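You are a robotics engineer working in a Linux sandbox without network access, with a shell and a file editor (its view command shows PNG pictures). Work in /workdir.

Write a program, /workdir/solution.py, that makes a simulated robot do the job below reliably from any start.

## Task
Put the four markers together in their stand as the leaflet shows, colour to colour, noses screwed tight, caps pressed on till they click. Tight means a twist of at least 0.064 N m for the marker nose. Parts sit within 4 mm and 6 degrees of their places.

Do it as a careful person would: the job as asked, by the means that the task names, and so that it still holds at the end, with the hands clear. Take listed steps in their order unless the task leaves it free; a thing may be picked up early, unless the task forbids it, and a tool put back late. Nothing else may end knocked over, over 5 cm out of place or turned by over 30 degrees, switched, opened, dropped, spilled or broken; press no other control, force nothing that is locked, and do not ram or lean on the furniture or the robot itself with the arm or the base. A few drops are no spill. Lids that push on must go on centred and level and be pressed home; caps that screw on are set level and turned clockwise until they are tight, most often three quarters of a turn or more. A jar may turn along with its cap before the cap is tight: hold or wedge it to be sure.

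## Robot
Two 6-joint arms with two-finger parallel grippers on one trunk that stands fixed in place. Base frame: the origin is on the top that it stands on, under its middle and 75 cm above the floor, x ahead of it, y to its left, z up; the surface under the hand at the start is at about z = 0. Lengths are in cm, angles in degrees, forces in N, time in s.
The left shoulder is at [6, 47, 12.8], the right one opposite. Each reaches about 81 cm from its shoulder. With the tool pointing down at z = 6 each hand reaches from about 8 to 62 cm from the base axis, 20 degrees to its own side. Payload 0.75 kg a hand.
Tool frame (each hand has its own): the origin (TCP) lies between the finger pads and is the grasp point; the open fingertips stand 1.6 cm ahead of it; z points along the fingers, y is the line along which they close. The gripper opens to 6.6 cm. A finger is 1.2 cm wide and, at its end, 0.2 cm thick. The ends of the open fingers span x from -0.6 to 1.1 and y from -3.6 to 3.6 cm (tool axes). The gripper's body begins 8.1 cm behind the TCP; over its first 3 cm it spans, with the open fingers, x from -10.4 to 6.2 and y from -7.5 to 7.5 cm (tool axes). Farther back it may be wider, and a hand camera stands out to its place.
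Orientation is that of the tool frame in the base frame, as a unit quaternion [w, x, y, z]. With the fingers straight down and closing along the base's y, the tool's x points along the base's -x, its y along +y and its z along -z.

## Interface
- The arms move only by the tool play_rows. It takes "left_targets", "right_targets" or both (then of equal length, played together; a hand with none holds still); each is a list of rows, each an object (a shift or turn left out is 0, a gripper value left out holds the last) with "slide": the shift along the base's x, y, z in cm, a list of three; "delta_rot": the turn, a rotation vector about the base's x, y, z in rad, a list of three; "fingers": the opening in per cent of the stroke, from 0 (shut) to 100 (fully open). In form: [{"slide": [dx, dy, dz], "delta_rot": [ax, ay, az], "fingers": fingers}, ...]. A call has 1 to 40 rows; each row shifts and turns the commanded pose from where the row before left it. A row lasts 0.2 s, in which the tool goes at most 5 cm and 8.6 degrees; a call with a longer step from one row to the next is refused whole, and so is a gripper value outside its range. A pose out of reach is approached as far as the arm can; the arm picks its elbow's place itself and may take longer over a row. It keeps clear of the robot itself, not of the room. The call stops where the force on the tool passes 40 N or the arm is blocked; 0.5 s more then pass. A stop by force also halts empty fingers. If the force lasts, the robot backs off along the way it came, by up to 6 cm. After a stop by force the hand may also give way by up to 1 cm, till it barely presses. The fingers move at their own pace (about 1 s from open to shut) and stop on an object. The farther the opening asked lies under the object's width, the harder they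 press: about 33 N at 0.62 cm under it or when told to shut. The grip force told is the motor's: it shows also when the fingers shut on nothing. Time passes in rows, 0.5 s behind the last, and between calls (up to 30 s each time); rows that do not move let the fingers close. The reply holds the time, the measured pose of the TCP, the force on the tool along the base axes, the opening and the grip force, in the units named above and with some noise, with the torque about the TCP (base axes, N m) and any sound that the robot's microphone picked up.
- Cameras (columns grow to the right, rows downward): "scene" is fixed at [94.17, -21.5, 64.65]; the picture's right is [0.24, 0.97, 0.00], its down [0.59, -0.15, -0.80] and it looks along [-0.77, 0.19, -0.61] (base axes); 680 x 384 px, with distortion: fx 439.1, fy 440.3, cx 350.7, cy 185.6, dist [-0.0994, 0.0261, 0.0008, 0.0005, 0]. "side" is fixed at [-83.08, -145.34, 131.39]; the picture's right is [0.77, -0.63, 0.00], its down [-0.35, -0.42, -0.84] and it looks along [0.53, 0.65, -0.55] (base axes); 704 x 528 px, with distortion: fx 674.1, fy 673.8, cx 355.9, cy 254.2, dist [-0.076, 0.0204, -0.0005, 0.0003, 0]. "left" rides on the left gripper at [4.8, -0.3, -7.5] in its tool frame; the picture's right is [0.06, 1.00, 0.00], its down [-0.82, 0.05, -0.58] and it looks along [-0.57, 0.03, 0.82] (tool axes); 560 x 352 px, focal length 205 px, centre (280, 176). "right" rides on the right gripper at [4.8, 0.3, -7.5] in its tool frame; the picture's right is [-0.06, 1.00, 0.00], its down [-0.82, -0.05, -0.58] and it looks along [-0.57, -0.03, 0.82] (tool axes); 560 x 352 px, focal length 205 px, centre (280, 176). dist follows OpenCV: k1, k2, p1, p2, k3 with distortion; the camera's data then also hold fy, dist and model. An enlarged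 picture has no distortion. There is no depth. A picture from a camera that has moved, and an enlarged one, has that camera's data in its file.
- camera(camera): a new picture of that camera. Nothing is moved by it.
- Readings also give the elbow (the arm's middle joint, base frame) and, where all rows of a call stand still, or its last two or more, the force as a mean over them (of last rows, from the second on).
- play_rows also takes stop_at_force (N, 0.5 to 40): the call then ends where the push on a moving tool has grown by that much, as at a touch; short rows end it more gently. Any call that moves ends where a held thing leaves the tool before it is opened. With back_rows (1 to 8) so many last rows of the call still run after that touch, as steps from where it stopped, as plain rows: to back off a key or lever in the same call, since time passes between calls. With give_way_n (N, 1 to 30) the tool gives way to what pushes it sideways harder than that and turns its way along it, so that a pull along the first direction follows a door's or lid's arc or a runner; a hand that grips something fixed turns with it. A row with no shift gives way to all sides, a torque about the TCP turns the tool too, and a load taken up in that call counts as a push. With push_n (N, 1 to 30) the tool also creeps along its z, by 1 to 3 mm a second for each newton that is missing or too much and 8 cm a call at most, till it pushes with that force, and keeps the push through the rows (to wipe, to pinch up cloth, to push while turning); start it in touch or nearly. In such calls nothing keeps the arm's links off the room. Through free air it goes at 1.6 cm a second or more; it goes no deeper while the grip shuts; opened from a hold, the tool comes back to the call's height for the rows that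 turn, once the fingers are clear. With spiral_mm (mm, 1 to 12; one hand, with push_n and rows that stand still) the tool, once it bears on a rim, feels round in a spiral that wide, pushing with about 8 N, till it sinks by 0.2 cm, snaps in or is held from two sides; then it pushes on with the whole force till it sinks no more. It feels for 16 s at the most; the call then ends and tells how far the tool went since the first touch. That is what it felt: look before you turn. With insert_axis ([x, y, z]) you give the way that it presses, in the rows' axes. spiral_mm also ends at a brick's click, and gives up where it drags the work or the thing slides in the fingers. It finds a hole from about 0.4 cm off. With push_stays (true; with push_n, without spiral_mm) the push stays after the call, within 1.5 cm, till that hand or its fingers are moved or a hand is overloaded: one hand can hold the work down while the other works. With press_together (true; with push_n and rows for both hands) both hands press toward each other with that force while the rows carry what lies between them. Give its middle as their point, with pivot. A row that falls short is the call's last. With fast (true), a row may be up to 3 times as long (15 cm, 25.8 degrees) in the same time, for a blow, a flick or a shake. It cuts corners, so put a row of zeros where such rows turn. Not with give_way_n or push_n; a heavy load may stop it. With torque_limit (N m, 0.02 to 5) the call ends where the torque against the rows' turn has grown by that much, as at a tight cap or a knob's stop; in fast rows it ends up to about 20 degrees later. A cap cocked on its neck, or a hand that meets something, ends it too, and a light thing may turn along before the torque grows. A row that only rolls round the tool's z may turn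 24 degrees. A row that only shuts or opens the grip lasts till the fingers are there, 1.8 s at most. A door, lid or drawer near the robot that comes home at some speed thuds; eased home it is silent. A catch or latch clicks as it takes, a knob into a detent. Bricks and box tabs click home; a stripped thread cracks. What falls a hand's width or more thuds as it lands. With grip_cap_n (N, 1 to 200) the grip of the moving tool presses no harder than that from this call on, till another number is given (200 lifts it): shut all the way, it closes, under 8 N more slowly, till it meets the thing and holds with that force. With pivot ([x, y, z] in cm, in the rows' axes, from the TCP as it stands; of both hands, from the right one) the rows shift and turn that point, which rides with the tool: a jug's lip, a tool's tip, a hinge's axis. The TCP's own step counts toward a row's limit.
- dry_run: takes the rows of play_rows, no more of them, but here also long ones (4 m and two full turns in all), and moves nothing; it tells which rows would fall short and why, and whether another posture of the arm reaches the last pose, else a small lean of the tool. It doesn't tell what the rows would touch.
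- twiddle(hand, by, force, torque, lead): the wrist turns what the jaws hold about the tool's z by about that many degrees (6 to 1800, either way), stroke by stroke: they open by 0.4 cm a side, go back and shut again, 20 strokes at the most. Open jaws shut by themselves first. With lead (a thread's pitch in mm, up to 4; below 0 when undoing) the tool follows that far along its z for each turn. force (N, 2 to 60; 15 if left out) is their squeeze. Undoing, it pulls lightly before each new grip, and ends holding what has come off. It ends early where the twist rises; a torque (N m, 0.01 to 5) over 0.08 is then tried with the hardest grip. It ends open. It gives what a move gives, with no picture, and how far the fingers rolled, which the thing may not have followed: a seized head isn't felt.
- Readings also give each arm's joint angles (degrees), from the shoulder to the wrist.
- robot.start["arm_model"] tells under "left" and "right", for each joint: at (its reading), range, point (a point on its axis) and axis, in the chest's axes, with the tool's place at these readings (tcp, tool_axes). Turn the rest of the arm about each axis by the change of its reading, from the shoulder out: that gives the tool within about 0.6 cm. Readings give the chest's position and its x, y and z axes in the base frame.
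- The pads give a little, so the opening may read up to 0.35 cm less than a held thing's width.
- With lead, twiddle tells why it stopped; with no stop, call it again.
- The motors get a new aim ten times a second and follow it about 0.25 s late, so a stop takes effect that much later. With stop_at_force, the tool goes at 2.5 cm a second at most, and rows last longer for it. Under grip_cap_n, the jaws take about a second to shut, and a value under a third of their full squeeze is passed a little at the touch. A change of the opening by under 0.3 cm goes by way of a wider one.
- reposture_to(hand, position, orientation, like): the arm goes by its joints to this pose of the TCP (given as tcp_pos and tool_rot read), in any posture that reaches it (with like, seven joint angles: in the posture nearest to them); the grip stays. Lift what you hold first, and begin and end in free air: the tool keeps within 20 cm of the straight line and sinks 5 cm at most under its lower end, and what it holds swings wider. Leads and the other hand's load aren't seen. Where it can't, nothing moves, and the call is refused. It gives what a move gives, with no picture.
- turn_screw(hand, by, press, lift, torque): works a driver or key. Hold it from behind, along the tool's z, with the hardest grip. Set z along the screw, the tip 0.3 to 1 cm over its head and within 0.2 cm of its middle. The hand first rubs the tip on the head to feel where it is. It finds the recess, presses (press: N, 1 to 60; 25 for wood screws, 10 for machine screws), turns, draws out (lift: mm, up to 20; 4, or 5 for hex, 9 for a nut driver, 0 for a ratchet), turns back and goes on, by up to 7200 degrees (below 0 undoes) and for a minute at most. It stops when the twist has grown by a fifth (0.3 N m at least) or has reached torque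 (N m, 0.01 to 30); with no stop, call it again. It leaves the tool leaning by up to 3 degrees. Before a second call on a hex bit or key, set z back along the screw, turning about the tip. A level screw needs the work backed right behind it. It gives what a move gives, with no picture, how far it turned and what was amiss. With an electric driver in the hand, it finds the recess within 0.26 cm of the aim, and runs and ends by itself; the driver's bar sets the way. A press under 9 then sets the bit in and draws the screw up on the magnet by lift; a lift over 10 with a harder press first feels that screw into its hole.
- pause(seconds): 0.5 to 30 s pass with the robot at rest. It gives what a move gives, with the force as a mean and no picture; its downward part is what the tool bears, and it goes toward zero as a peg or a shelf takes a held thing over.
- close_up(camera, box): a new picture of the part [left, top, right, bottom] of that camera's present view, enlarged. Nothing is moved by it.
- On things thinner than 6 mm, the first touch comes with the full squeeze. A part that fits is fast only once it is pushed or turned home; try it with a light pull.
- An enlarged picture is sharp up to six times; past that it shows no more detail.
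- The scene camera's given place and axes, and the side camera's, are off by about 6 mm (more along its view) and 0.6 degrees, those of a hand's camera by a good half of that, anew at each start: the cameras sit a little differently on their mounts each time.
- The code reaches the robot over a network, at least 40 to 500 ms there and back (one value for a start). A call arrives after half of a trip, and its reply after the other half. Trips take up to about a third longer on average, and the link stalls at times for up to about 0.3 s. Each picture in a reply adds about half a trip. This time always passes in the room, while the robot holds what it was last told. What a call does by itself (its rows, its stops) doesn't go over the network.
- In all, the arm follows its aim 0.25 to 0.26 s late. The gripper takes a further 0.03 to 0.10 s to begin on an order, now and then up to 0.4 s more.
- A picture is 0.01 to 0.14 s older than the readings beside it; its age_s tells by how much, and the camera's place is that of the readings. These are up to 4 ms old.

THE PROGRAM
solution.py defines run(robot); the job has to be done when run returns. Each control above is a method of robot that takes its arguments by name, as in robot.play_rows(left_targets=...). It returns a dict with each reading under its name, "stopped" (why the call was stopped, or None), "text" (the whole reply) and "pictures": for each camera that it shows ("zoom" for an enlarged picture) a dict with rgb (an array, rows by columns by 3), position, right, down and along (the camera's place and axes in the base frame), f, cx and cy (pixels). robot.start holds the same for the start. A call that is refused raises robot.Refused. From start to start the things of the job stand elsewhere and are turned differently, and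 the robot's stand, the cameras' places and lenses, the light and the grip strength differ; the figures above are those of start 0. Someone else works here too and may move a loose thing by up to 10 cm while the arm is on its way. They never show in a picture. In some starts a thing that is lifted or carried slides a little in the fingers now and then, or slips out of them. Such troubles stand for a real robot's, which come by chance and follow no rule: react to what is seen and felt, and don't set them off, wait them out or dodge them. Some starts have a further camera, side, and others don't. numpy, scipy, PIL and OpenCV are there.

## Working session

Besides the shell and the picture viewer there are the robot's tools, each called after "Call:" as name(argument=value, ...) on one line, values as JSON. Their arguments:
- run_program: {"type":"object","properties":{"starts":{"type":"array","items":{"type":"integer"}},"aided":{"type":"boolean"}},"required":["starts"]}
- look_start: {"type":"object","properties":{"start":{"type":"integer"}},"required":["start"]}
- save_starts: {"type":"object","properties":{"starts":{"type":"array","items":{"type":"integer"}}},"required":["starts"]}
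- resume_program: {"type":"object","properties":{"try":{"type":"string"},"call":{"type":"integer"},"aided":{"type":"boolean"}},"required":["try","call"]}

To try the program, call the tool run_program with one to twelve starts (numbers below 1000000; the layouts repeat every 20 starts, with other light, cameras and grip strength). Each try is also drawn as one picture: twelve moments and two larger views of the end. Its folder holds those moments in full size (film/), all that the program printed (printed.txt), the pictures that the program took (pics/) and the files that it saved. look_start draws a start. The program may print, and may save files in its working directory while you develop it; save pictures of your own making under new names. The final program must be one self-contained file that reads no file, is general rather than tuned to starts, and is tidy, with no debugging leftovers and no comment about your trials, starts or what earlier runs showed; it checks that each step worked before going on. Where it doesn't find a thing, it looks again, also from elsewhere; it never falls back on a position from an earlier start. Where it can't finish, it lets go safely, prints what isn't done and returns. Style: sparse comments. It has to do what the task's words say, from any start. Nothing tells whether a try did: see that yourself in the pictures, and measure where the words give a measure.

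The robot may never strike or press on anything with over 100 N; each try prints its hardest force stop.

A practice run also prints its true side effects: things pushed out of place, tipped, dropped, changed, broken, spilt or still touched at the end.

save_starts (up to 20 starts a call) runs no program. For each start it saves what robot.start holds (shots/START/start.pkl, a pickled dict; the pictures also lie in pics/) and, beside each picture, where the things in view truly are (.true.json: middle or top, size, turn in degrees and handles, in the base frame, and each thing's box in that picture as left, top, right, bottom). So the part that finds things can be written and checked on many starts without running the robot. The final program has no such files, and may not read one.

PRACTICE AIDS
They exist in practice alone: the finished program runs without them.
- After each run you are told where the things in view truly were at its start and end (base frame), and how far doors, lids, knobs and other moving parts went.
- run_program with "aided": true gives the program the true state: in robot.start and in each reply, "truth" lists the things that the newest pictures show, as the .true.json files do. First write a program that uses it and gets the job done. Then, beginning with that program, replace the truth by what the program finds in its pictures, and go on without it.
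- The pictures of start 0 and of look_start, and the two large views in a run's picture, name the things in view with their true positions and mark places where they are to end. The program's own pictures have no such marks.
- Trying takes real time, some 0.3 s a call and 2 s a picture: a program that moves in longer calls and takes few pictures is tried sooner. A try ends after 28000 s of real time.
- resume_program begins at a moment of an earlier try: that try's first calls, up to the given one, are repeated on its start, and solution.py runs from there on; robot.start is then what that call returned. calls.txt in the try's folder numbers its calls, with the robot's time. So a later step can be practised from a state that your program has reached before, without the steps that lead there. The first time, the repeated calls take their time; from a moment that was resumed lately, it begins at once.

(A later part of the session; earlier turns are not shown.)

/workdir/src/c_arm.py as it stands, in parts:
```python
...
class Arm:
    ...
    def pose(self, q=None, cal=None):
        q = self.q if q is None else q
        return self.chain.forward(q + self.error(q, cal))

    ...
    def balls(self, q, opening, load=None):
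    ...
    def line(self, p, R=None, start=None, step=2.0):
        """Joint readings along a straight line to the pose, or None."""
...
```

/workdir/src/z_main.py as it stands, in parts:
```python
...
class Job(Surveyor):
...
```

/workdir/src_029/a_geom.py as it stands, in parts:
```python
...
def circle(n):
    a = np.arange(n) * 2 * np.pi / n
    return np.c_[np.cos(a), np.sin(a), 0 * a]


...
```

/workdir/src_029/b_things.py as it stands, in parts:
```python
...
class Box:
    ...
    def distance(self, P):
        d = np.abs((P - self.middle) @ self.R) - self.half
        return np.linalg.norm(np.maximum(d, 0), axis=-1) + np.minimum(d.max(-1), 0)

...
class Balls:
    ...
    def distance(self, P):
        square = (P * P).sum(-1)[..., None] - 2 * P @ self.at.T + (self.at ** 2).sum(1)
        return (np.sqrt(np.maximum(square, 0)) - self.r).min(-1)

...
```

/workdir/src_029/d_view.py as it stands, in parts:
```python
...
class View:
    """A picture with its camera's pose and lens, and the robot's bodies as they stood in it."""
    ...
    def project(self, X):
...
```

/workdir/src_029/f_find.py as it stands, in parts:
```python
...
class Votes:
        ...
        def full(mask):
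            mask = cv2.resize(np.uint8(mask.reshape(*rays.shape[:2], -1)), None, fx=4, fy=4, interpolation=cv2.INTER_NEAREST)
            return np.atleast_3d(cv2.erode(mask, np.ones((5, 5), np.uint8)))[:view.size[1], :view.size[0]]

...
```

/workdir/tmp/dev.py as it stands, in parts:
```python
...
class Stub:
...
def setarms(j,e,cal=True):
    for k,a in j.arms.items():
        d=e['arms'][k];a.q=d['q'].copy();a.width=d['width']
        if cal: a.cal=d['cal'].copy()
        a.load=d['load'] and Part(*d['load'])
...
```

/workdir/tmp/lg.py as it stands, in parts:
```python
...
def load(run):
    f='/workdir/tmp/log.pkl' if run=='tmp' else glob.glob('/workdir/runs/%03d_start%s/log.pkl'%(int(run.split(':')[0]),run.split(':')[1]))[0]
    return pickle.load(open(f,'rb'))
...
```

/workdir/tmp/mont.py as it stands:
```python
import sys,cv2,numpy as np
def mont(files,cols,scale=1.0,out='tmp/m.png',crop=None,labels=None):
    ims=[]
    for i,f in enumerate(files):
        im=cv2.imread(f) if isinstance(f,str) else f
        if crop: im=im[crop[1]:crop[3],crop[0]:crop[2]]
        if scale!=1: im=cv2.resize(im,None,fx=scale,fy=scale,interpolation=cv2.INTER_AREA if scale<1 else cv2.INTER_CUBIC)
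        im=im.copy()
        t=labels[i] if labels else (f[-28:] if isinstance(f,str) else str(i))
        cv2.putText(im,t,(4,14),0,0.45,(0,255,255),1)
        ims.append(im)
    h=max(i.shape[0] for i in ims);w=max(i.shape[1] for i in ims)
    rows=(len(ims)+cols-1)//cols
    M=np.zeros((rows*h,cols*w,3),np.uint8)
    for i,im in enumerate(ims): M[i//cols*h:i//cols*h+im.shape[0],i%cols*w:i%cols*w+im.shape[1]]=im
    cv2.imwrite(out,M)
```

```bash
cd /workdir; cat src/j_survey.py src/d_view.py
```

```text
# ---------------------------------------------------------------- surveying the table

# Tool poses from which the right hand overlooks the table (x, y, z, heading, lean); the left one mirrors them.
OVERVIEW = np.array([(25, -44, 27, 5, 10), (30, -40, 25, 75, 15), (40, -24, 26, 10, 15), (28, -27, 26, -5, 10),
                     (17, -22, 27, 10, 10), (22, -24, 26, 145, 0)])
UNKNOWN = Box([30, 0, 0], np.eye(3), [20, 45, 12])


class Surveyor(Planner):
    def __init__(self, robot):
        super().__init__(robot)
        self.tables = {}                        # the table's colour in each camera
        self.backdrop = None

    def tour(self, arm, poses):
        """Pictures from those of the poses that the hand can get to."""
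        views = []
        for x, y, z, yaw, lean in poses:
            try:
                self.go(arm, arm.solve([x, y, z], attitude(yaw * DEG, lean * DEG)), 6.6)
            except Trouble:
                continue
            views.append(self.look(arm.side))
        self.park(arm)
        return views

    def overview(self, arm, jitter=0.0):
        poses = OVERVIEW + jitter * self.random.uniform(-1, 1, OVERVIEW.shape) * [8, 10, 0, 60, 10]
        return list(poses * [1, arm.chain.sign, 1, arm.chain.sign, 1])

    def around_stand(self, arm):
        out = arm.radial(self.stand.o)
        for turn, short, z in ((60, 7, 19), (0, 10, 17), (-60, 7, 19)):
            yaw = out + turn * arm.chain.sign * DEG
            p = self.stand.o + level(out) * min(-short, 46 - arm.reach(self.stand.o)) - 2 * level(yaw)
            yield p[0], p[1], z, yaw / DEG, 0

    def glances(self):
        """Pictures in which to look for the stand, the handiest first."""
        yield self.look("scene", np.array([33.0, -4, 0]), 85)
        yield self.look("scene", np.array([25.0, 2, 0]), 45)
        if "side" in self.robot.start["pictures"]:
            yield self.look("side", np.array([25.0, 2, 0]), 55)
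        for arm in self.arms.values():
            yield from self.tour(arm, self.overview(arm))

    def first_survey(self):
        """Finds the stand, calibrates both arms on it, and finds everything else."""
        self.keep_out = [UNKNOWN]
        for arm in self.arms.values():
            self.park(arm)
        for glance in self.glances():
            self.stand = find_stand(glance, FIXTURES)
            if self.stand is None:
                continue
            views = [view for arm in self.arms.values() for view in self.tour(arm, self.overview(arm) + list(self.around_stand(arm)))]
            for spread in (8, 1):
                sightings = calibrate(self.arms, self.stand, list(filter(None, (sight_stand(view, self.stand, spread) for view in views))))
                for view in views:
                    view.update()
            if min(sum(sighting[0].camera == side for sighting in sightings) for side in SIDES) >= 3:
                return self.survey(views)
            for arm in self.arms.values():
                arm.cal = np.zeros(18)
        raise Trouble("the stand was not found")

    def survey(self, views=(), doubted=None):
        """Finds the stand, the furniture and all loose parts anew; looks from elsewhere while something is missing."""
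        views = list(views)
        self.keep_out = [UNKNOWN]
        for jitter in (0, 1, 1):
            if jitter or not views:
                views = views[-10:]
                for arm in self.arms.values():
                    views += [] if arm.load else self.tour(arm, self.overview(arm, jitter))
            scene = self.look("scene", np.array([33.0, -4, 0]), 85)
            if views and self.locate_stand(views, scene) and self.take_stock([scene] + views, doubted):
                break
        self.keep_out = []

    def locate_stand(self, views, scene):
        old = self.stand
        guesses = itertools.chain([copy.copy(old)], (find_stand(view, FIXTURES) for view in [scene] + views))
        for guess in filter(None, guesses):
            if guess.R[:, 0] @ old.R[:, 0] < 0:
                guess = Stand(guess.o + 2 * Stand.ASIDE * guess.R[:, 1], heading(-guess.R[:, 0]))
            self.stand, guess.colours = guess, old.colours
            self.square_up()
            share = refine([(view, None) for view in views], [(guess, ON_TABLE)], (10, 7, 5, 3, 3), self.screens())[0][0]
            note("stand", guess.o, heading(guess.R[:, 0]) / DEG, share)  #D
            self.stand = guess if share > 0.55 else old
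            self.square_up()
            if self.stand is guess:
                refine([(scene, stiffness(0.8, 0.8))], [(guess, None)], (6, 4, 3, 2, 2), self.screens())
                return True
        return False

    def screens(self):
        return FIXTURES + [self.parts[key] for key in self.fitted]

    def votes(self, view, skip=()):
        things = [self.easel, self.stand] + FIXTURES + list(self.parts.values())
        return Votes(view, self.tables[view.camera], [thing for thing in things if thing not in skip], self.backdrop)

    def near_votes(self, view):
        """Votes for a part over the stand, in front of whatever else there is."""
        return Votes(view, self.tables[view.camera], [self.stand] + list(self.parts.values()))

    def missing(self):
        held = [arm.load.key for arm in self.arms.values() if arm.load]
        return [key for key in itertools.product(KINDS, COLOURS) if key not in self.parts and key not in held]

    def confirm(self, votes, parts):
        """Takes those of the missing parts to be where they were last seen, against which the votes do not speak."""
        for part in parts:
            pro, contra = tally(votes, [part])
            if part.key in self.missing() and contra.sum() <= 0.4 * pro.sum():
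                self.parts[part.key] = part
                for vote in votes:
                    vote.explain(part.hull(0.3), part.colour)

    def search_rack(self, votes, wanted):
        for board in self.boards:
            if board.rails and any(Part(*key).tall for key in wanted):
                self.parts.update({part.key: part for part in find_in_rack(votes, board, wanted)})

    def take_stock(self, views, doubted=None):
        """Finds furniture and loose parts in the views; False if a part is missing."""
        screens = self.screens() + [self.stand]
        if not self.tables:
            spots = table_grid(2, 0, (10, -38), (44, 14)).reshape(-1, 3)
            for camera in ("scene",) + SIDES:
                shown = [view.sample(view.project(spots[view.sees(spots, screens)])) for view in views if view.camera == camera]
                self.tables[camera] = np.median(np.vstack(shown), 0)
            self.stand.colours = ring_colours(views, self.tables, self.stand)
        grid, top = mosaic(views, self.tables, Board.TOP, screens)
        self.easel = find_easel(grid, top, views, screens) or self.easel
        boards = find_boards(grid, top)
        self.boards = boards if len(boards) >= len(self.boards) else self.boards
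        self.backdrop = find_backdrop(grid, top)
        before = [self.parts.pop(key) for key in list(self.parts) if key not in self.fitted]
        votes = [self.votes(view) for view in views]
        self.search_rack(votes, [key for key in self.missing() if key != doubted])
        self.confirm(votes, [part for part in before if part.key != doubted])
        for colour in COLOURS:
            kinds = [kind for kind, other in self.missing() if other == colour]
            for part in find_loose(votes, colour, kinds, self.boards) if kinds else []:
                self.parts[part.key] = part
        self.search_rack(votes, self.missing())
        self.confirm(votes, before)
        note("stock", self.easel.o, [b.middle for b in self.boards], self.missing(), [(str(p), p.middle.round(1).tolist()) for p in self.parts.values() if p not in before and (before or not p.upright)])  #D
        return not self.missing()


# ---------------------------------------------------------------- pictures

def tints(img):
    """How surely each pixel shows each of the COLOURS, in a picture divided by the table's colour."""
    top = np.maximum(np.maximum(img[..., 0], img[..., 1]), img[..., 2])
    low = np.minimum(np.minimum(img[..., 0], img[..., 1]), img[..., 2])
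    second = img[..., 0] + img[..., 1] + img[..., 2] - top - low
    lead = ((top - second) / (top + 0.1))[..., None] * (img == top[..., None])
    colours = np.clip((lead - np.float32([0.14, 0.07, 0.13])) / 0.16, 0, 1)
    return np.dstack([colours, np.clip((0.58 - top) / 0.25, 0, 1) * (1 - np.minimum(colours.sum(-1), 1))])


class View:
    """A picture with its camera's pose and lens, and the robot's bodies as they stood in it."""

    def __init__(self, picture, arms, camera):
        self.camera, self.arm = camera, arms.get(camera)
        self.img = cv2.GaussianBlur(picture["rgb"].astype(np.float32), (0, 0), 0.6)
        self.size = np.array(self.img.shape[1::-1])
        self.f = np.array([picture["f"], picture.get("fy", picture["f"])], float)
        self.centre = np.array([picture["cx"], picture["cy"]]) - 0.5
        self.dist = np.array(picture["dist"], float) if picture.get("dist") is not None else None
        self.C, self.R = np.array(picture["position"], float), camera_axes(picture)
        self.others = [(arm, arm.q, arm.width) for arm in arms.values() if arm is not self.arm]
        arm = self.arm
        if arm:
            self.q, self.width = arm.q.copy(), arm.width
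            R, weight = self.R @ arm.eye_axes.T, np.array([1, 1, 1, 60, 60, 60.0])
            for _ in range(2):
                p0, R0 = arm.chain.forward(self.q)
                J = arm.chain.jacobian(self.q) * weight[:, None]
                miss = np.r_[self.C - arm.eye_shift - R @ arm.eye - p0, rotvec(R @ R0.T)] * weight
                self.q += np.linalg.solve(J.T @ J + np.eye(6), J.T @ miss)
        self.update()

    def update(self):
        self.screens = [Balls(arm.balls(q, width)) for arm, q, width in self.others]
        if self.arm:
            self.C, self.R = self.arm.camera_pose(self.q)
            p, R = self.arm.pose(self.q)
            self.grasp = (p - self.C) @ self.R, self.R.T @ R

    @property
    def tool(self):
        return self.C + self.R @ self.grasp[0], self.R @ self.grasp[1]

    def project(self, X):
        Y = (np.asarray(X) - self.C) @ self.R
        u = Y[..., :2] / np.maximum(Y[..., 2:], 1e-3)
        if self.dist is not None:
            k1, k2, p1, p2, k3 = self.dist
            x, y = u[..., 0], u[..., 1]
            r = np.minimum(x * x + y * y, 1.5)
            g = 1 + r * (k1 + r * (k2 + r * k3))
            u = np.stack([x * g + 2 * p1 * x * y + p2 * (r + 2 * x * x), y * g + p1 * (r + 2 * y * y) + 2 * p2 * x * y], -1)
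        return u * self.f + self.centre

    def rays(self, uv):
        u = (np.asarray(uv, float) - self.centre) / self.f
        if self.dist is not None:
            u = cv2.undistortPoints(u.reshape(-1, 1, 2), np.eye(3), self.dist).reshape(u.shape)
        return unit(np.concatenate([u, np.ones_like(u[..., :1])], -1) @ self.R.T)

    def inside(self, uv, margin=2):
        return np.all((uv >= margin) & (uv <= self.size - 1 - margin), -1)

    def sample(self, uv, img=None):
        img = self.img if img is None else img
        flat = np.asarray(uv, np.float32).reshape(-1, 2)
        pad = np.zeros((-len(flat) % 1024 + 1024, 2), np.float32)
        out = cv2.remap(img, np.vstack([flat, pad]).reshape(-1, 1024, 2), None, cv2.INTER_LINEAR, borderMode=cv2.BORDER_REPLICATE)
        return out.reshape((-1,) + img.shape[2:])[:len(flat)].reshape(uv.shape[:-1] + img.shape[2:])

    def behind_fingers(self, P):
        p, R = self.tool
        eye, d = (self.C - p) @ R, unit(P - self.C) @ R
        hit = np.zeros(len(P), bool)
        for x in (-2.5, -1.5, -0.6, 0.0, 0.5, 1.0, 1.5, 2.1, 2.8):
            t = (x - eye[0]) / np.minimum(d[:, 0], -1e-3)
            inner, back = np.abs(eye[1] + t * d[:, 1]) - self.width / 2, 1.8 - eye[2] - t * d[:, 2]
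            hit |= ((back > 0) & (x > -0.1 - 0.48 * back) & (x < 1.05 + 0.3 * back)
                    & (inner > -0.15) & (inner < 0.5 + 0.6 * back))
        return hit

    def sees(self, P, things=(), margin=3):
        """Which points lie in the picture and behind neither the robot nor the things."""
        seen = self.inside(self.project(P), margin)
        if self.arm:
            seen[seen] = ~self.behind_fingers(P[seen])
        for thing in self.screens + list(things):
            seen[seen] = ~thing.blocks(self.C, P[seen])
        return seen

    def cover(self, P):
        """The pixels inside the hull of the points."""
        mask = np.zeros(self.img.shape[:2], np.uint8)
        if np.all((P - self.C) @ self.R[:, 2] > 1):
            cv2.fillConvexPoly(mask, cv2.convexHull(np.round(self.project(P)).astype(np.int32)), 1)
        return mask > 0
```

```bash
cd /workdir; cat src/e_fit.py; cat tmp/e13.py
```

```text
# ---------------------------------------------------------------- fitting outlines to pictures

def stiffness(shift, turn, frame=np.eye(3), lever=np.zeros(3)):
    """Information matrix of a pose from its spreads (cm, degrees) along the axes of frame, at lever from its origin."""
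    W = np.zeros((6, 6))
    W[:3, :3] = frame @ np.diag(np.broadcast_to(shift, 3) ** -2.0) @ frame.T
    W[3:, 3:] = frame @ np.diag((np.broadcast_to(turn, 3) * DEG) ** -2.0) @ frame.T
    M = np.eye(6)
    M[:3, 3:] = np.cross(np.eye(3), lever).T
    return M.T @ W @ M


ON_TABLE = stiffness([1, 1, 1e-3], [1e-3, 1e-3, 2])


def find_edges(view, uv, normal, step, reach):
    """Offsets along the normals to the likeliest edges, their strengths and the sign of their step in brightness."""
    s = np.arange(-reach - 1.5, reach + 1.6, 0.5)
    side = normal[:, ::-1] * [1, -1]
    line = uv[:, None] + s[None, :, None] * normal[:, None]
    v = sum(view.sample(line + k * side[:, None]) for k in (-1, 0, 1)) / 3
    d = v[:, 2:] - v[:, :-2]
    grey = d.mean(-1)
    g = np.sqrt(grey ** 2 + 3 * ((d - grey[..., None]) ** 2).mean(-1))
    dark = v.min(-1)
    wrong = step[:, None] * (dark[:, 2:] - dark[:, :-2]) < 0
    s = s[1:-1]
    peak = np.zeros(g.shape, bool)
    peak[:, 1:-1] = (g[:, 1:-1] >= g[:, :-2]) & (g[:, 1:-1] >= g[:, 2:])
    score = np.sqrt(g) * np.exp(-0.5 * (s / (0.8 * reach)) ** 2) * peak * ~wrong
    i, j = np.arange(len(uv)), np.clip(score.argmax(1), 1, len(s) - 2)
    a, b, c = g[i, j - 1], g[i, j], g[i, j + 1]
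    offset = s[j] + np.clip(0.25 * (a - c) / np.minimum(a - 2 * b + c, -1e-6), -0.25, 0.25)
    return offset, np.where(score[i, j] > 0, b, 0), np.sign(grey[i, j])


def refine(views, bodies, reaches, others=(), shifts=()):
    """Fits cameras and bodies, each given as (thing, stiffness or None to hold it), to the edges in the views.

    The search starts with the cameras moved by the shifts.
    Returns the share of each body's outline that was matched, its count of points and the information matrix."""
    things = [(b, W, "o") for b, W in bodies] + [(v, W, "C") for v, W in views]
    n = 6 * len(things) + len(views)
    prior = np.eye(n) * 1e12
    for k, (_, W, _) in enumerate(things):
        if W is not None:
            prior[6 * k:6 * k + 6, 6 * k:6 * k + 6] = W
    prior[-len(views):, -len(views):] = np.eye(len(views)) / 0.2 ** 2
    moved = np.zeros(n)
    for k, shift in enumerate(shifts, len(bodies)):
        things[k][0].C, moved[6 * k:6 * k + 3] = things[k][0].C + shift, shift
    screens = [b for b, _ in bodies] + list(others)
    for reach in reaches:
        A, y, strength, owner = [np.zeros((0, n))], [np.zeros(0)], [np.zeros(0)], [np.zeros(0, int)]
        for j, (view, _) in enumerate(views):
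            for k, (body, _) in enumerate(bodies):
                outline = body.outline(view.C)
                keep = view.sees(outline[0], [s for s in screens if s is not body])
                if not keep.any():
                    continue
                P, T, N, step = (a[keep] for a in outline)
                uv = view.project(P)
                D = np.stack([view.project(P + 1e-3 * e) - uv for e in np.eye(3)], -1) / 1e-3
                normal = unit(np.einsum("nij,nj->ni", D, T))[:, ::-1] * [1, -1]
                normal *= np.where(np.einsum("ni,nij,nj->n", normal, D, N) < 0, -1, 1)[:, None]
                offset, g, sign = find_edges(view, uv, normal, step, reach)
                G = np.einsum("ni,nij->nj", normal, D)
                J = np.zeros((len(P), n))
                c = 6 * (len(bodies) + j)
                J[:, 6 * k:6 * k + 6] = np.hstack([G, np.cross(P - body.o, G)])
                J[:, c:c + 6] = -np.hstack([G, np.cross(P - view.C, G)])
                J[:, j - len(views)] = sign
                A.append(J)
                y.append(offset - sign * moved[j - len(views)])
                strength.append(g)
                owner.append(np.full(len(P), k))
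        A, y, strength, owner = np.vstack(A), np.concatenate(y), np.concatenate(strength), np.concatenate(owner)
        trust = np.clip(strength / 6 - 0.2, 0, 1) / (0.25 * reach) ** 2
        x = np.zeros(n)
        for scale in (0.6, 0.4, 0.25, 0.2, 0.2):
            w = trust / (1 + ((y - A @ x) / (scale * reach)) ** 2) ** 2
            H = A.T @ (A * w[:, None])
            x = np.linalg.solve(H + prior, A.T @ (w * y) - prior @ moved)
        moved += x
        for k, (thing, W, name) in enumerate(things):
            if W is not None:
                setattr(thing, name, getattr(thing, name) + x[6 * k:6 * k + 3])
                thing.R = rot(x[6 * k + 3:6 * k + 6]) @ thing.R
    good = (np.abs(y - A @ x) < 0.4 * reaches[-1]) & (strength > 2.5)
    counts = [int((owner == k).sum()) for k in range(len(bodies))]
    return [float(good[owner == k].sum() / max(c, 1)) for k, c in enumerate(counts)], counts, H


def table_grid(step, z=0.0, low=(0, -54), high=(72, 50)):
    x, y = np.meshgrid(np.arange(low[0], high[0], step), np.arange(low[1], high[1], step))
    return np.stack([x, y, np.full(x.shape, z)], -1)


def shifted(image, by):
    return cv2.warpAffine(image, np.float32([[1, 0, -by[0]], [0, 1, -by[1]]]), image.shape[::-1])


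def find_stand(view, things=()):
    """The stand by its row of four rings, or None."""
    step = 0.25
    grid = table_grid(step, Stand.TOP, high=(62, 40))
    seen = view.sees(grid.reshape(-1, 3), things).reshape(grid.shape[:2]).astype(np.float32)
    light = np.log(view.sample(view.project(grid), view.img.min(-1)) + 10)
    ring = np.zeros_like(light)
    for d in circle(16) / step:
        rise = np.clip(shifted(light, 2.65 * d) - shifted(light, 1.8 * d), -0.25, 0.25) / 0.25
        ring += rise * shifted(seen, 2.65 * d) * shifted(seen, 1.8 * d) / 16
    best = 0.5, None, None
    for yaw in np.arange(0, np.pi, 1.5 * DEG):
        four = np.array([shifted(ring, (i - 1.5) * Stand.PITCH * level(yaw) / step) for i in range(4)])
        row = 0.7 * four.min(0) + 0.3 * four.mean(0)
        if row.max() > best[0]:
            best = row.max(), grid.reshape(-1, 3)[row.argmax()], yaw
    if best[1] is None:
        return None
    stands = [Stand(best[1] - Stand.ASIDE * level(yaw + np.pi / 2), yaw) for yaw in (best[2], best[2] + np.pi)]
    scale = view.f[0] / norm(view.C - best[1])
    shares = [refine([(view, None)], [(s, stiffness([0.15, 0.15, 1e-3], [1e-3, 1e-3, 1]))],
                     [max(2, 0.3 * scale)] * 3, things)[0][0] for s in stands]
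    return stands[int(np.argmax(shares))]


def ring_contrast(view, P):
    """For each set of points on the stand's rings and just outside them, how much lighter the latter are."""
    uv = view.project(P)
    ring, top = np.swapaxes(view.sample(uv, view.img.min(-1)), 0, 1)
    seen = view.inside(uv).all(1) & ((ring > 0.3 * np.percentile(ring, 75)) | (ring < top))
    return (np.clip((top - ring) / (ring + top + 20), -0.2, 0.2) * seen).sum(1)


def ring_shift(view, stand, things):
    """The camera's shift across its view that brings the stand's rings to where they show."""
    P = np.array([stand.rings(r, 24).reshape(-1, 3) for r in (1.9, 2.45)])
    P = P[:, view.sees(P[0], things) & view.sees(P[1], things)]
    if P.shape[1] < 12:
        return np.zeros(3)
    shifts = np.array(list(itertools.product(np.arange(-1.5, 1.6, 0.15), repeat=2))) @ view.R[:, :2].T
    return shifts[np.argmax(ring_contrast(view, P - shifts[:, None, None]) - 0.03 * P.shape[1] * np.linalg.norm(shifts, axis=1))]


def outline_shift(view, bodies, things):
    """The camera's shift across its view from which most of the bodies' outlines can be matched."""
    def matched(shift):
        trial = [(copy.copy(view), stiffness(0.25, 0.35))]
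        shares, counts, _ = refine(trial, [(body, None) for body in bodies], (7, 5, 3), things, [shift])
        return np.dot(shares, counts) / max(sum(counts), 1) - 0.1 * norm(shift)

    return max(np.array(list(itertools.product(np.linspace(-0.7, 0.7, 5), repeat=2))) @ view.R[:, :2].T, key=matched)


def sight_stand(view, stand, spread, things=()):
    """Finds the camera's pose against the stand; returns it with its information matrix, or None."""
    view = copy.copy(view)
    grid = np.arange(-spread, spread + 0.1, 1.0)
    turns = np.array(list(itertools.product(grid, grid, grid[::2] / 2))) * DEG
    P = np.array([stand.rings(1.8, 16), stand.rings(2.65, 16)]).reshape(2, -1, 3) - view.C
    contrast = ring_contrast(view, view.C + np.array([P @ rot(turn) for turn in turns]))
    view.R = rot(turns[np.argmax(contrast - 3 * np.linalg.norm(turns, axis=1))]) @ view.R
    share, count, H = refine([(view, stiffness(1.5, 4))], [(stand, None)], (6, 5, 4, 3, 2, 2, 2), things)
    if share[0] < 0.6 or share[0] * count[0] < 100:
        return None
    H = H[6:, 6:]
    H = H[:6, :6] - np.outer(H[:6, 6], H[:6, 6]) / (H[6, 6] + 25)
    cover = np.linalg.inv(H + stiffness(3, 8)) + np.diag([0.015] * 3 + [0.04 * DEG] * 3) ** 2
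    return view, (view.C - stand.o) @ stand.R, stand.R.T @ view.R, np.linalg.inv(np.linalg.cholesky(cover))


def calibrate(arms, stand, sightings):
    """Sets the joint offsets, camera mounts and stand's pose that best explain the sightings; returns the sightings that agree."""
    spread = np.r_[np.array([2, 2, 2, 4, 3, 2]) * DEG, [0.3] * 3, [0.35 * DEG] * 3, np.array([0.01, 0.4, 0.4, 0.4, 0.6, 0.01]) * DEG]
    spread = np.r_[spread, spread, 3, 3, 5 * DEG]
    centre = np.r_[np.zeros(36), stand.o[:2], heading(stand.R[:, 0])]

    def miss(x, sighting):
        view, C, R, root = sighting
        k = 18 * SIDES.index(view.camera)
        at, axes = view.arm.camera_pose(view.q, x[k:k + 18])
        turn = rot_z(x[38])
        return root @ np.r_[turn @ C + [x[36], x[37], stand.TOP] - at, rotvec(turn @ R @ axes.T)]

    def fit(kept):
        x = np.r_[arms["left"].cal, arms["right"].cal, centre[36:]]
        for scale in (1e3, 30, 10, 4, 4):
            H, b = np.diag(spread ** -2.0), (centre - x) / spread ** 2
            for sighting in kept:
                r = miss(x, sighting)
                J = np.zeros((6, 39))
                k = 18 * SIDES.index(sighting[0].camera)
                for i in list(range(k, k + 18)) + [36, 37, 38]:
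                    J[:, i] = (miss(x + 1e-5 * np.eye(39)[i], sighting) - r) / 1e-5
                w = 1 / (1 + (norm(r) / scale) ** 2)
                H, b = H + w * J.T @ J, b - w * J.T @ r
            x = x + np.linalg.solve(H, b)
        return x, np.array([norm(miss(x, sighting)) for sighting in kept]), kept

    x, misses, kept = fit(sightings)
    while np.any(misses > 6):
        note("  calibration", misses.round(1))  #D
        trials = [fit(kept[:k] + kept[k + 1:]) for k in np.flatnonzero(misses > 6)]
        x, misses, kept = min(trials, key=lambda trial: trial[1].sum())
    arms["left"].cal, arms["right"].cal = x[:18], x[18:36]
    stand.o, stand.R = np.array([x[36], x[37], stand.TOP]), rot_z(x[38])
    note("calibration", misses.round(1), stand.o)  #D
    return kept
# replay of measure(): e13.py PROB run:start ...
from lg import *
import re,dev
OUT=[]
def note(*a): OUT.append(a)
dev.note=note
os_=dev.outline_shift
rng=np.random.default_rng(0);res=[]
for r in sys.argv[2:]:
    start,log=load(r);L=open('/workdir/runs/%03d_start%s/notes.txt'%(int(r.split(':')[0]),r.split(':')[1])).read().split('\n')
    for l in L:
        m=re.search(r' p(\d+)   align \[([^\]]*)\]',l)
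        if not m: continue
        i=int(m[1]);old=[float(x) for x in m[2].split()]
        if len(old)<3 or min(old[0],old[2]+0.05)>0.68 and rng.random()>float(sys.argv[1]): continue
        row=[]
        for mode in('old','new'):
            j=state(start,log[i-1]);vs=[view(j,log[k]) for k in(i-1,i)];it=iter(vs);j.look=lambda *a:next(it)
            arm=j.arms[log[i-1]['cam']];eye=j.partner(arm);name=str(arm.load)
            dev.outline_shift=os_ if mode=='new' else lambda *a:np.zeros(3)
            t=time.time();aim,sh=j.measure(arm,eye);t=time.time()-t
            al=OUT[-1];row.append((al[1],al[8],[o[1] for o in OUT if o[0]=='  shift'][-1]))
        d=row[1][1]-row[0][1];res.append([row[0][0][0],row[1][0][0],row[0][0][2],row[1][0][2],norm(d)])
        if norm(d)>0.03 or row[1][0][0]<0.62: print(r,i,name,row[0][0],row[1][0],'miss',row[0][1],row[1][1],'shift',row[1][2][:2],'%.1fs'%t,flush=True)
res=np.array(res);print(len(res),res.mean(0),np.percentile(res[:,4],[50,90,99]))
```

```bash
cd /workdir/runs; grep -H "  ! " 02[5-9]_*/notes.txt 030_*/notes.txt | grep -v "heard\|613\|leaves\|left the" | sed 's/\/notes.txt//; s/hand out of reach, approached as far as the arm can//; s/  */ /g' | cut -c1-200 | head -50; cd ../tmp; cat > bh.py <<'E'
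from lg import *
B=Box([-34,0,50],np.eye(3),[30,24,50])
R=[]
for d in sorted(glob.glob('/workdir/runs/02[589]_*')+glob.glob('/workdir/runs/030_*')):
    start,log=pickle.load(open(d+'/log.pkl','rb'));j=Job(Stub(start));seen=set()
    for i,e in enumerate(log):
        setarms(j,e)
        for a in j.arms.values():
            k=(a.side,*np.round(a.q,1))
            if k in seen: continue
            seen.add(k);b=a.balls(a.q,6.6);g=B.distance(b[:,:3])-b[:,3]
            R.append((round(g.min(),1),d[-12:],i,a.side,a.load is not None,int(g.argmin()),a.pose()[0].round().tolist()))
print(len(R),[sum(r[0]<t for r in R) for t in (-5,0,2,3,5)])
for r in sorted(R):
    if r[0]<3.5 and (r[4] or r[2]<19): print(*r)
import collections
print(collections.Counter(int(r[1][-3:])%20 for r in R if r[0]<2))
E
timeout 500 python3 bh.py | tail -30
```

```text
025_start408: 342.3 #199 p46 ! ["right : row 24 (row 24: the arm would meet the robot's body; short by 1.3 cm and 4.0 degrees)"] None
025_start413: 987.2 #467 p88 ! ['left : row 3 (row 3: joint 1 at its end (1 is at the shoulder); short by 0.9 cm and 1.0 degrees)'] None
025_start413:1634.4 #757 p126 ! ["right : row 21 (row 21: the arm would meet the robot's body; short by 1.6 cm and 2.0 degrees)"] None
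025_start413:1635.6 #758 p126 ! ["right : row 1 (row 1: the arm would meet the robot's body; short by 2.2 cm and 3.0 degrees)"] None
028_start500: 761.0 #460 p147 ! ["left : row 5 (row 5: the arm would meet the robot's body; short by 1.3 cm and 2.0 degrees)"] None
028_start502: 696.6 #379 p113 ! ['left : row 1 (row 1: the arm is stretched; short by 2.2 cm and 6.0 degrees)'] None
028_start507: 682.2 #479 p90 ! ["left : row 24 (row 24: the arm would meet the robot's body; short by 1.1 cm and 1.0 degrees)"] None
028_start507: 683.0 #480 p90 ! ["left : row 1 (row 1: the arm would meet the robot's body; short by 1.2 cm and 1.0 degrees)"] None
028_start514: 547.3 #328 p87 ! ['left : row 31 (row 31: the arm is stretched; short by 0.5 cm and 3.0 degrees)'] None
028_start517:1936.8 #1055 p189 ! ['right : row 36 (row 36: joint 5 at its end (1 is at the shoulder); short by 1.1 cm and 8.0 degrees)'] None
028_start518:1736.5 #943 p196 ! ["right : row 3 (row 3: the arm would meet the robot's body; short by 0.8 cm and 0.0 degrees)"] None
028_start518:1741.3 #947 p197 ! ["right : row 1 (row 1: the arm would meet the robot's body; short by 1.0 cm and 0.0 degrees)"] None
029_start609: 452.6 #240 p60 ! ["right : row 21 (row 21: the arm would meet the robot's body; short by 3.7 cm and 4.0 degrees)"] None
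029_start609: 453.5 #241 p60 ! ["right : row 1 (row 1: the arm would meet the robot's body; short by 4.5 cm and 4.0 degrees)"] None
030_start614: 568.2 #311 p75 ! ['left : row 31 (row 31: the arm is stretched; short by 1.3 cm and 6.0 degrees)'] None
030_start614: 572.1 #312 p75 ! ['left : row 5 (row 5: the arm is stretched; short by 1.1 cm and 1.0 degrees)'] None
030_start614: 577.5 #313 p75 ! ['left : row 18 (row 18: the arm is stretched; short by 0.9 cm and 2.0 degrees)'] None
030_start614: 582.0 #314 p75 ! [] stopped in row 16 (left hand): the arm was blocked; the commanded pose is now the measured one
030_start616: 192.5 #83 p26 ! ['right : row 31 (row 31: the arm is stretched; short by 1.2 cm and 1.0 degrees)'] None
030_start628: 382.6 #186 p46 ! [] stopped in row 20 (right hand): the arm was blocked (arm near the robot's body); the commanded pose is now the measured one
5622 [np.int64(84), np.int64(180), np.int64(225), np.int64(261), np.int64(349)]
-8.8 028_start514 128 left True 47 [10.0, 10.0, 18.0]
-8.7 028_start514 130 left True 47 [10.0, 10.0, 14.0]
1.9 025_start413 57 left True 28 [6.0, 11.0, 23.0]
1.9 025_start413 93 right True 39 [6.0, 11.0, 13.0]
1.9 030_start614 61 left True 42 [10.0, 11.0, 23.0]
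2.0 025_start413 91 right True 33 [6.0, 11.0, 15.0]
2.2 025_start413 123 right True 33 [6.0, 11.0, 21.0]
2.2 030_start614 63 left True 42 [10.0, 10.0, 22.0]
2.4 028_start503 163 right True 47 [15.0, 10.0, 22.0]
2.4 028_start503 165 right True 47 [14.0, 10.0, 20.0]
2.6 025_start413 89 right True 39 [7.0, 11.0, 19.0]
2.7 025_start413 121 right True 39 [7.0, 11.0, 22.0]
2.7 030_start614 37 left True 42 [10.0, 11.0, 19.0]
2.7 030_start615 33 left True 42 [11.0, 6.0, 19.0]
2.8 025_start415 67 left True 42 [11.0, 6.0, 24.0]
2.8 025_start415 69 left True 43 [11.0, 6.0, 22.0]
2.9 030_start614 39 left True 42 [10.0, 10.0, 13.0]
3.1 025_start415 43 left True 42 [11.0, 6.0, 13.0]
3.2 030_start615 35 left True 42 [11.0, 6.0, 13.0]
3.3 025_start415 41 left True 42 [12.0, 6.0, 19.0]
3.3 028_start505 49 right True 47 [22.0, -5.0, 19.0]
3.3 030_start613 35 left True 34 [6.0, 11.0, 13.0]
3.4 028_start518 195 right True 47 [22.0, 0.0, 20.0]
3.4 030_start613 33 left True 34 [6.0, 11.0, 19.0]
Counter({1: 25, 3: 22, 6: 16, 8: 15, 2: 15, 18: 14, 19: 14, 14: 14, 15: 13, 16: 13, 13: 11, 4: 8, 5: 8, 0: 7, 17: 7, 9: 6, 10: 6, 11: 6, 7: 4, 12: 1})
```

```bash
cd /workdir/tmp; cat > bh2.py <<'E'
from lg import *
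R=[]
for d in sorted(glob.glob('/workdir/runs/02[589]_*')+glob.glob('/workdir/runs/030_*')):
    start,log=pickle.load(open(d+'/log.pkl','rb'));j=Job(Stub(start));seen=set()
    for i,e in enumerate(log):
        setarms(j,e)
        for a in j.arms.values():
            k=(a.side,*np.round(a.q,1))
            if k in seen: continue
            seen.add(k);b=a.balls(a.q,6.6)
            R.append((d[-12:],i,a.side,a.load is not None,b,a.q.copy()))
pickle.dump(R,open('poses.pkl','wb'))
im=np.full((620,1240,3),255,np.uint8)
for r in R:
    b=r[4];c=(0,0,255) if r[3] else (0,160,0) if r[1]<19 else (255,0,0)
    for x,y,z,rad in b[[0,42,47,50,54]]:
        if x<14 and abs(y)<40:
            cv2.circle(im,(int(310-7*y),int(150-7*x)),1,c,-1)
            if abs(y)<18: cv2.circle(im,(int(1050+7*x),int(600-7*z)),1,c,-1)
cv2.line(im,(310,150),(310,150+7*33),(0,0,0),2);cv2.line(im,(1050,600-49),(1050-7*33,600-7*80),(0,0,0),2)
for v in range(-40,41,10):
    cv2.putText(im,str(v),(310-7*v,20),0,.4,(0,0,0));cv2.putText(im,str(v),(5,150-7*v),0,.4,(0,0,0));cv2.putText(im,str(v),(1050+7*v,615),0,.4,(0,0,0));cv2.putText(im,str(v+40),(700,600-7*(v+40)),0,.4,(0,0,0))
cv2.imwrite('m.png',im)
E
timeout 500 python3 bh2.py; ls ../start0/pics
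```

```text
000_left.json
000_left.png
000_right.json
000_right.png
000_scene.json
000_scene.png
000_side.json
000_side.png
```

View /workdir/tmp/m.png

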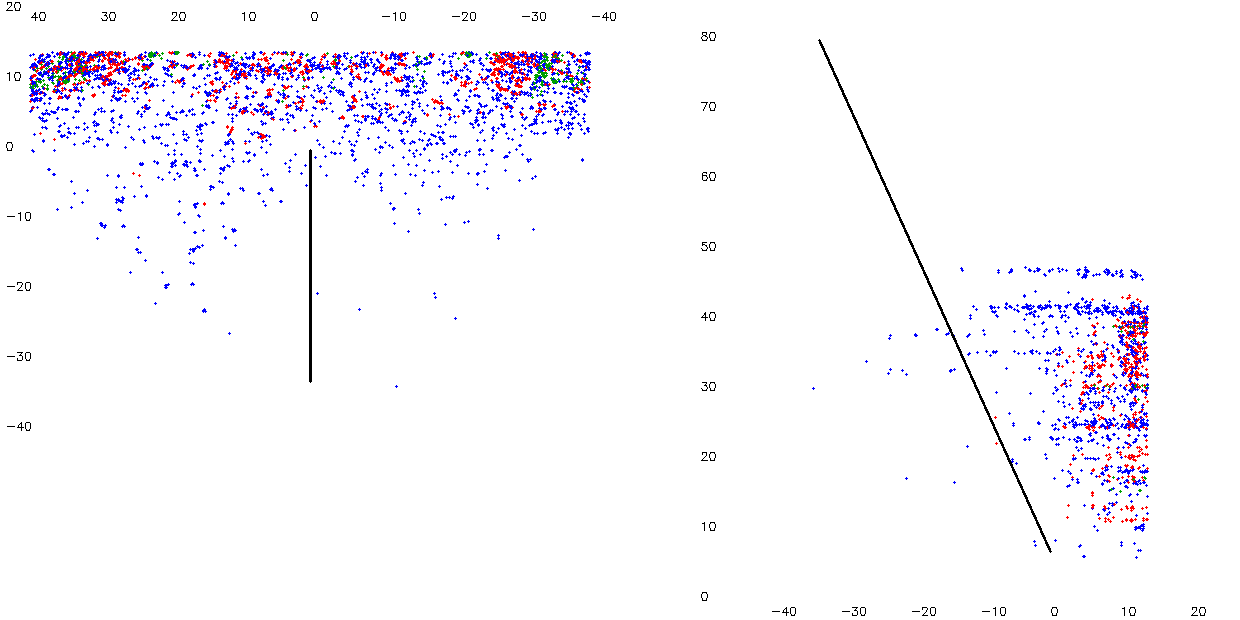

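View /workdir/start0/pics/000_side.png

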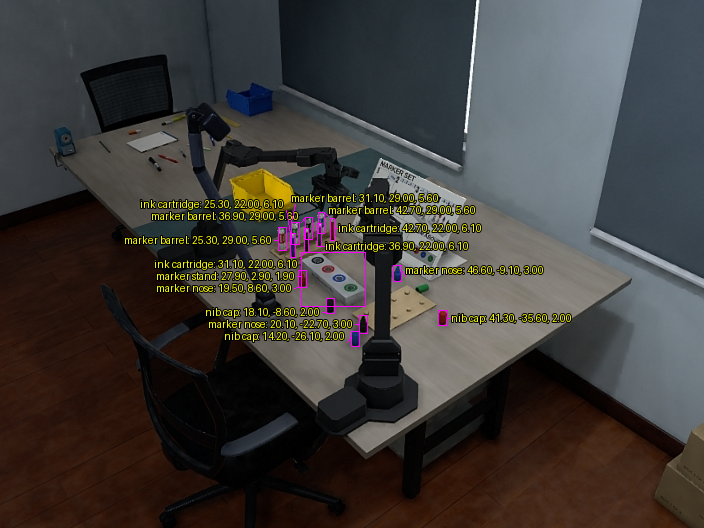

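```bash
cd /workdir/tmp; cat > post.py <<'E'
from dev import *
import json
for s in sorted(glob.glob('/workdir/shots/*/start.pkl')):
    st=pickle.load(open(s,'rb'))
    if 'side' in st['pictures']: break
p=st['pictures']['side'];v=View(p,{},'side');im=cv2.resize(p['rgb'][...,::-1],None,fx=2,fy=2,interpolation=cv2.INTER_CUBIC);im=np.clip(im*1.8,0,255).astype(np.uint8)
for x in range(-40,11,10):
    for z in range(0,91,10):
        u=(v.project(np.array([x,0,z*1.]))*2).astype(int);cv2.circle(im,tuple(u),2,(0,255,255),-1)
        if z in(0,90): cv2.putText(im,str(x),tuple(u),0,.4,(0,255,0))
        if x==-40: cv2.putText(im,str(z),tuple(u-[25,0]),0,.4,(0,255,0))
u=(v.project(np.array([-15,0,35.]))*2).astype(int)
cv2.imwrite('m.png',im[max(u[1]-350,0):u[1]+450,max(u[0]-350,0):u[0]+350]);print(s,v.C)
E
timeout 100 python3 post.py
```

```text
/workdir/shots/0/start.pkl [ -83.08 -145.34  131.39]
```

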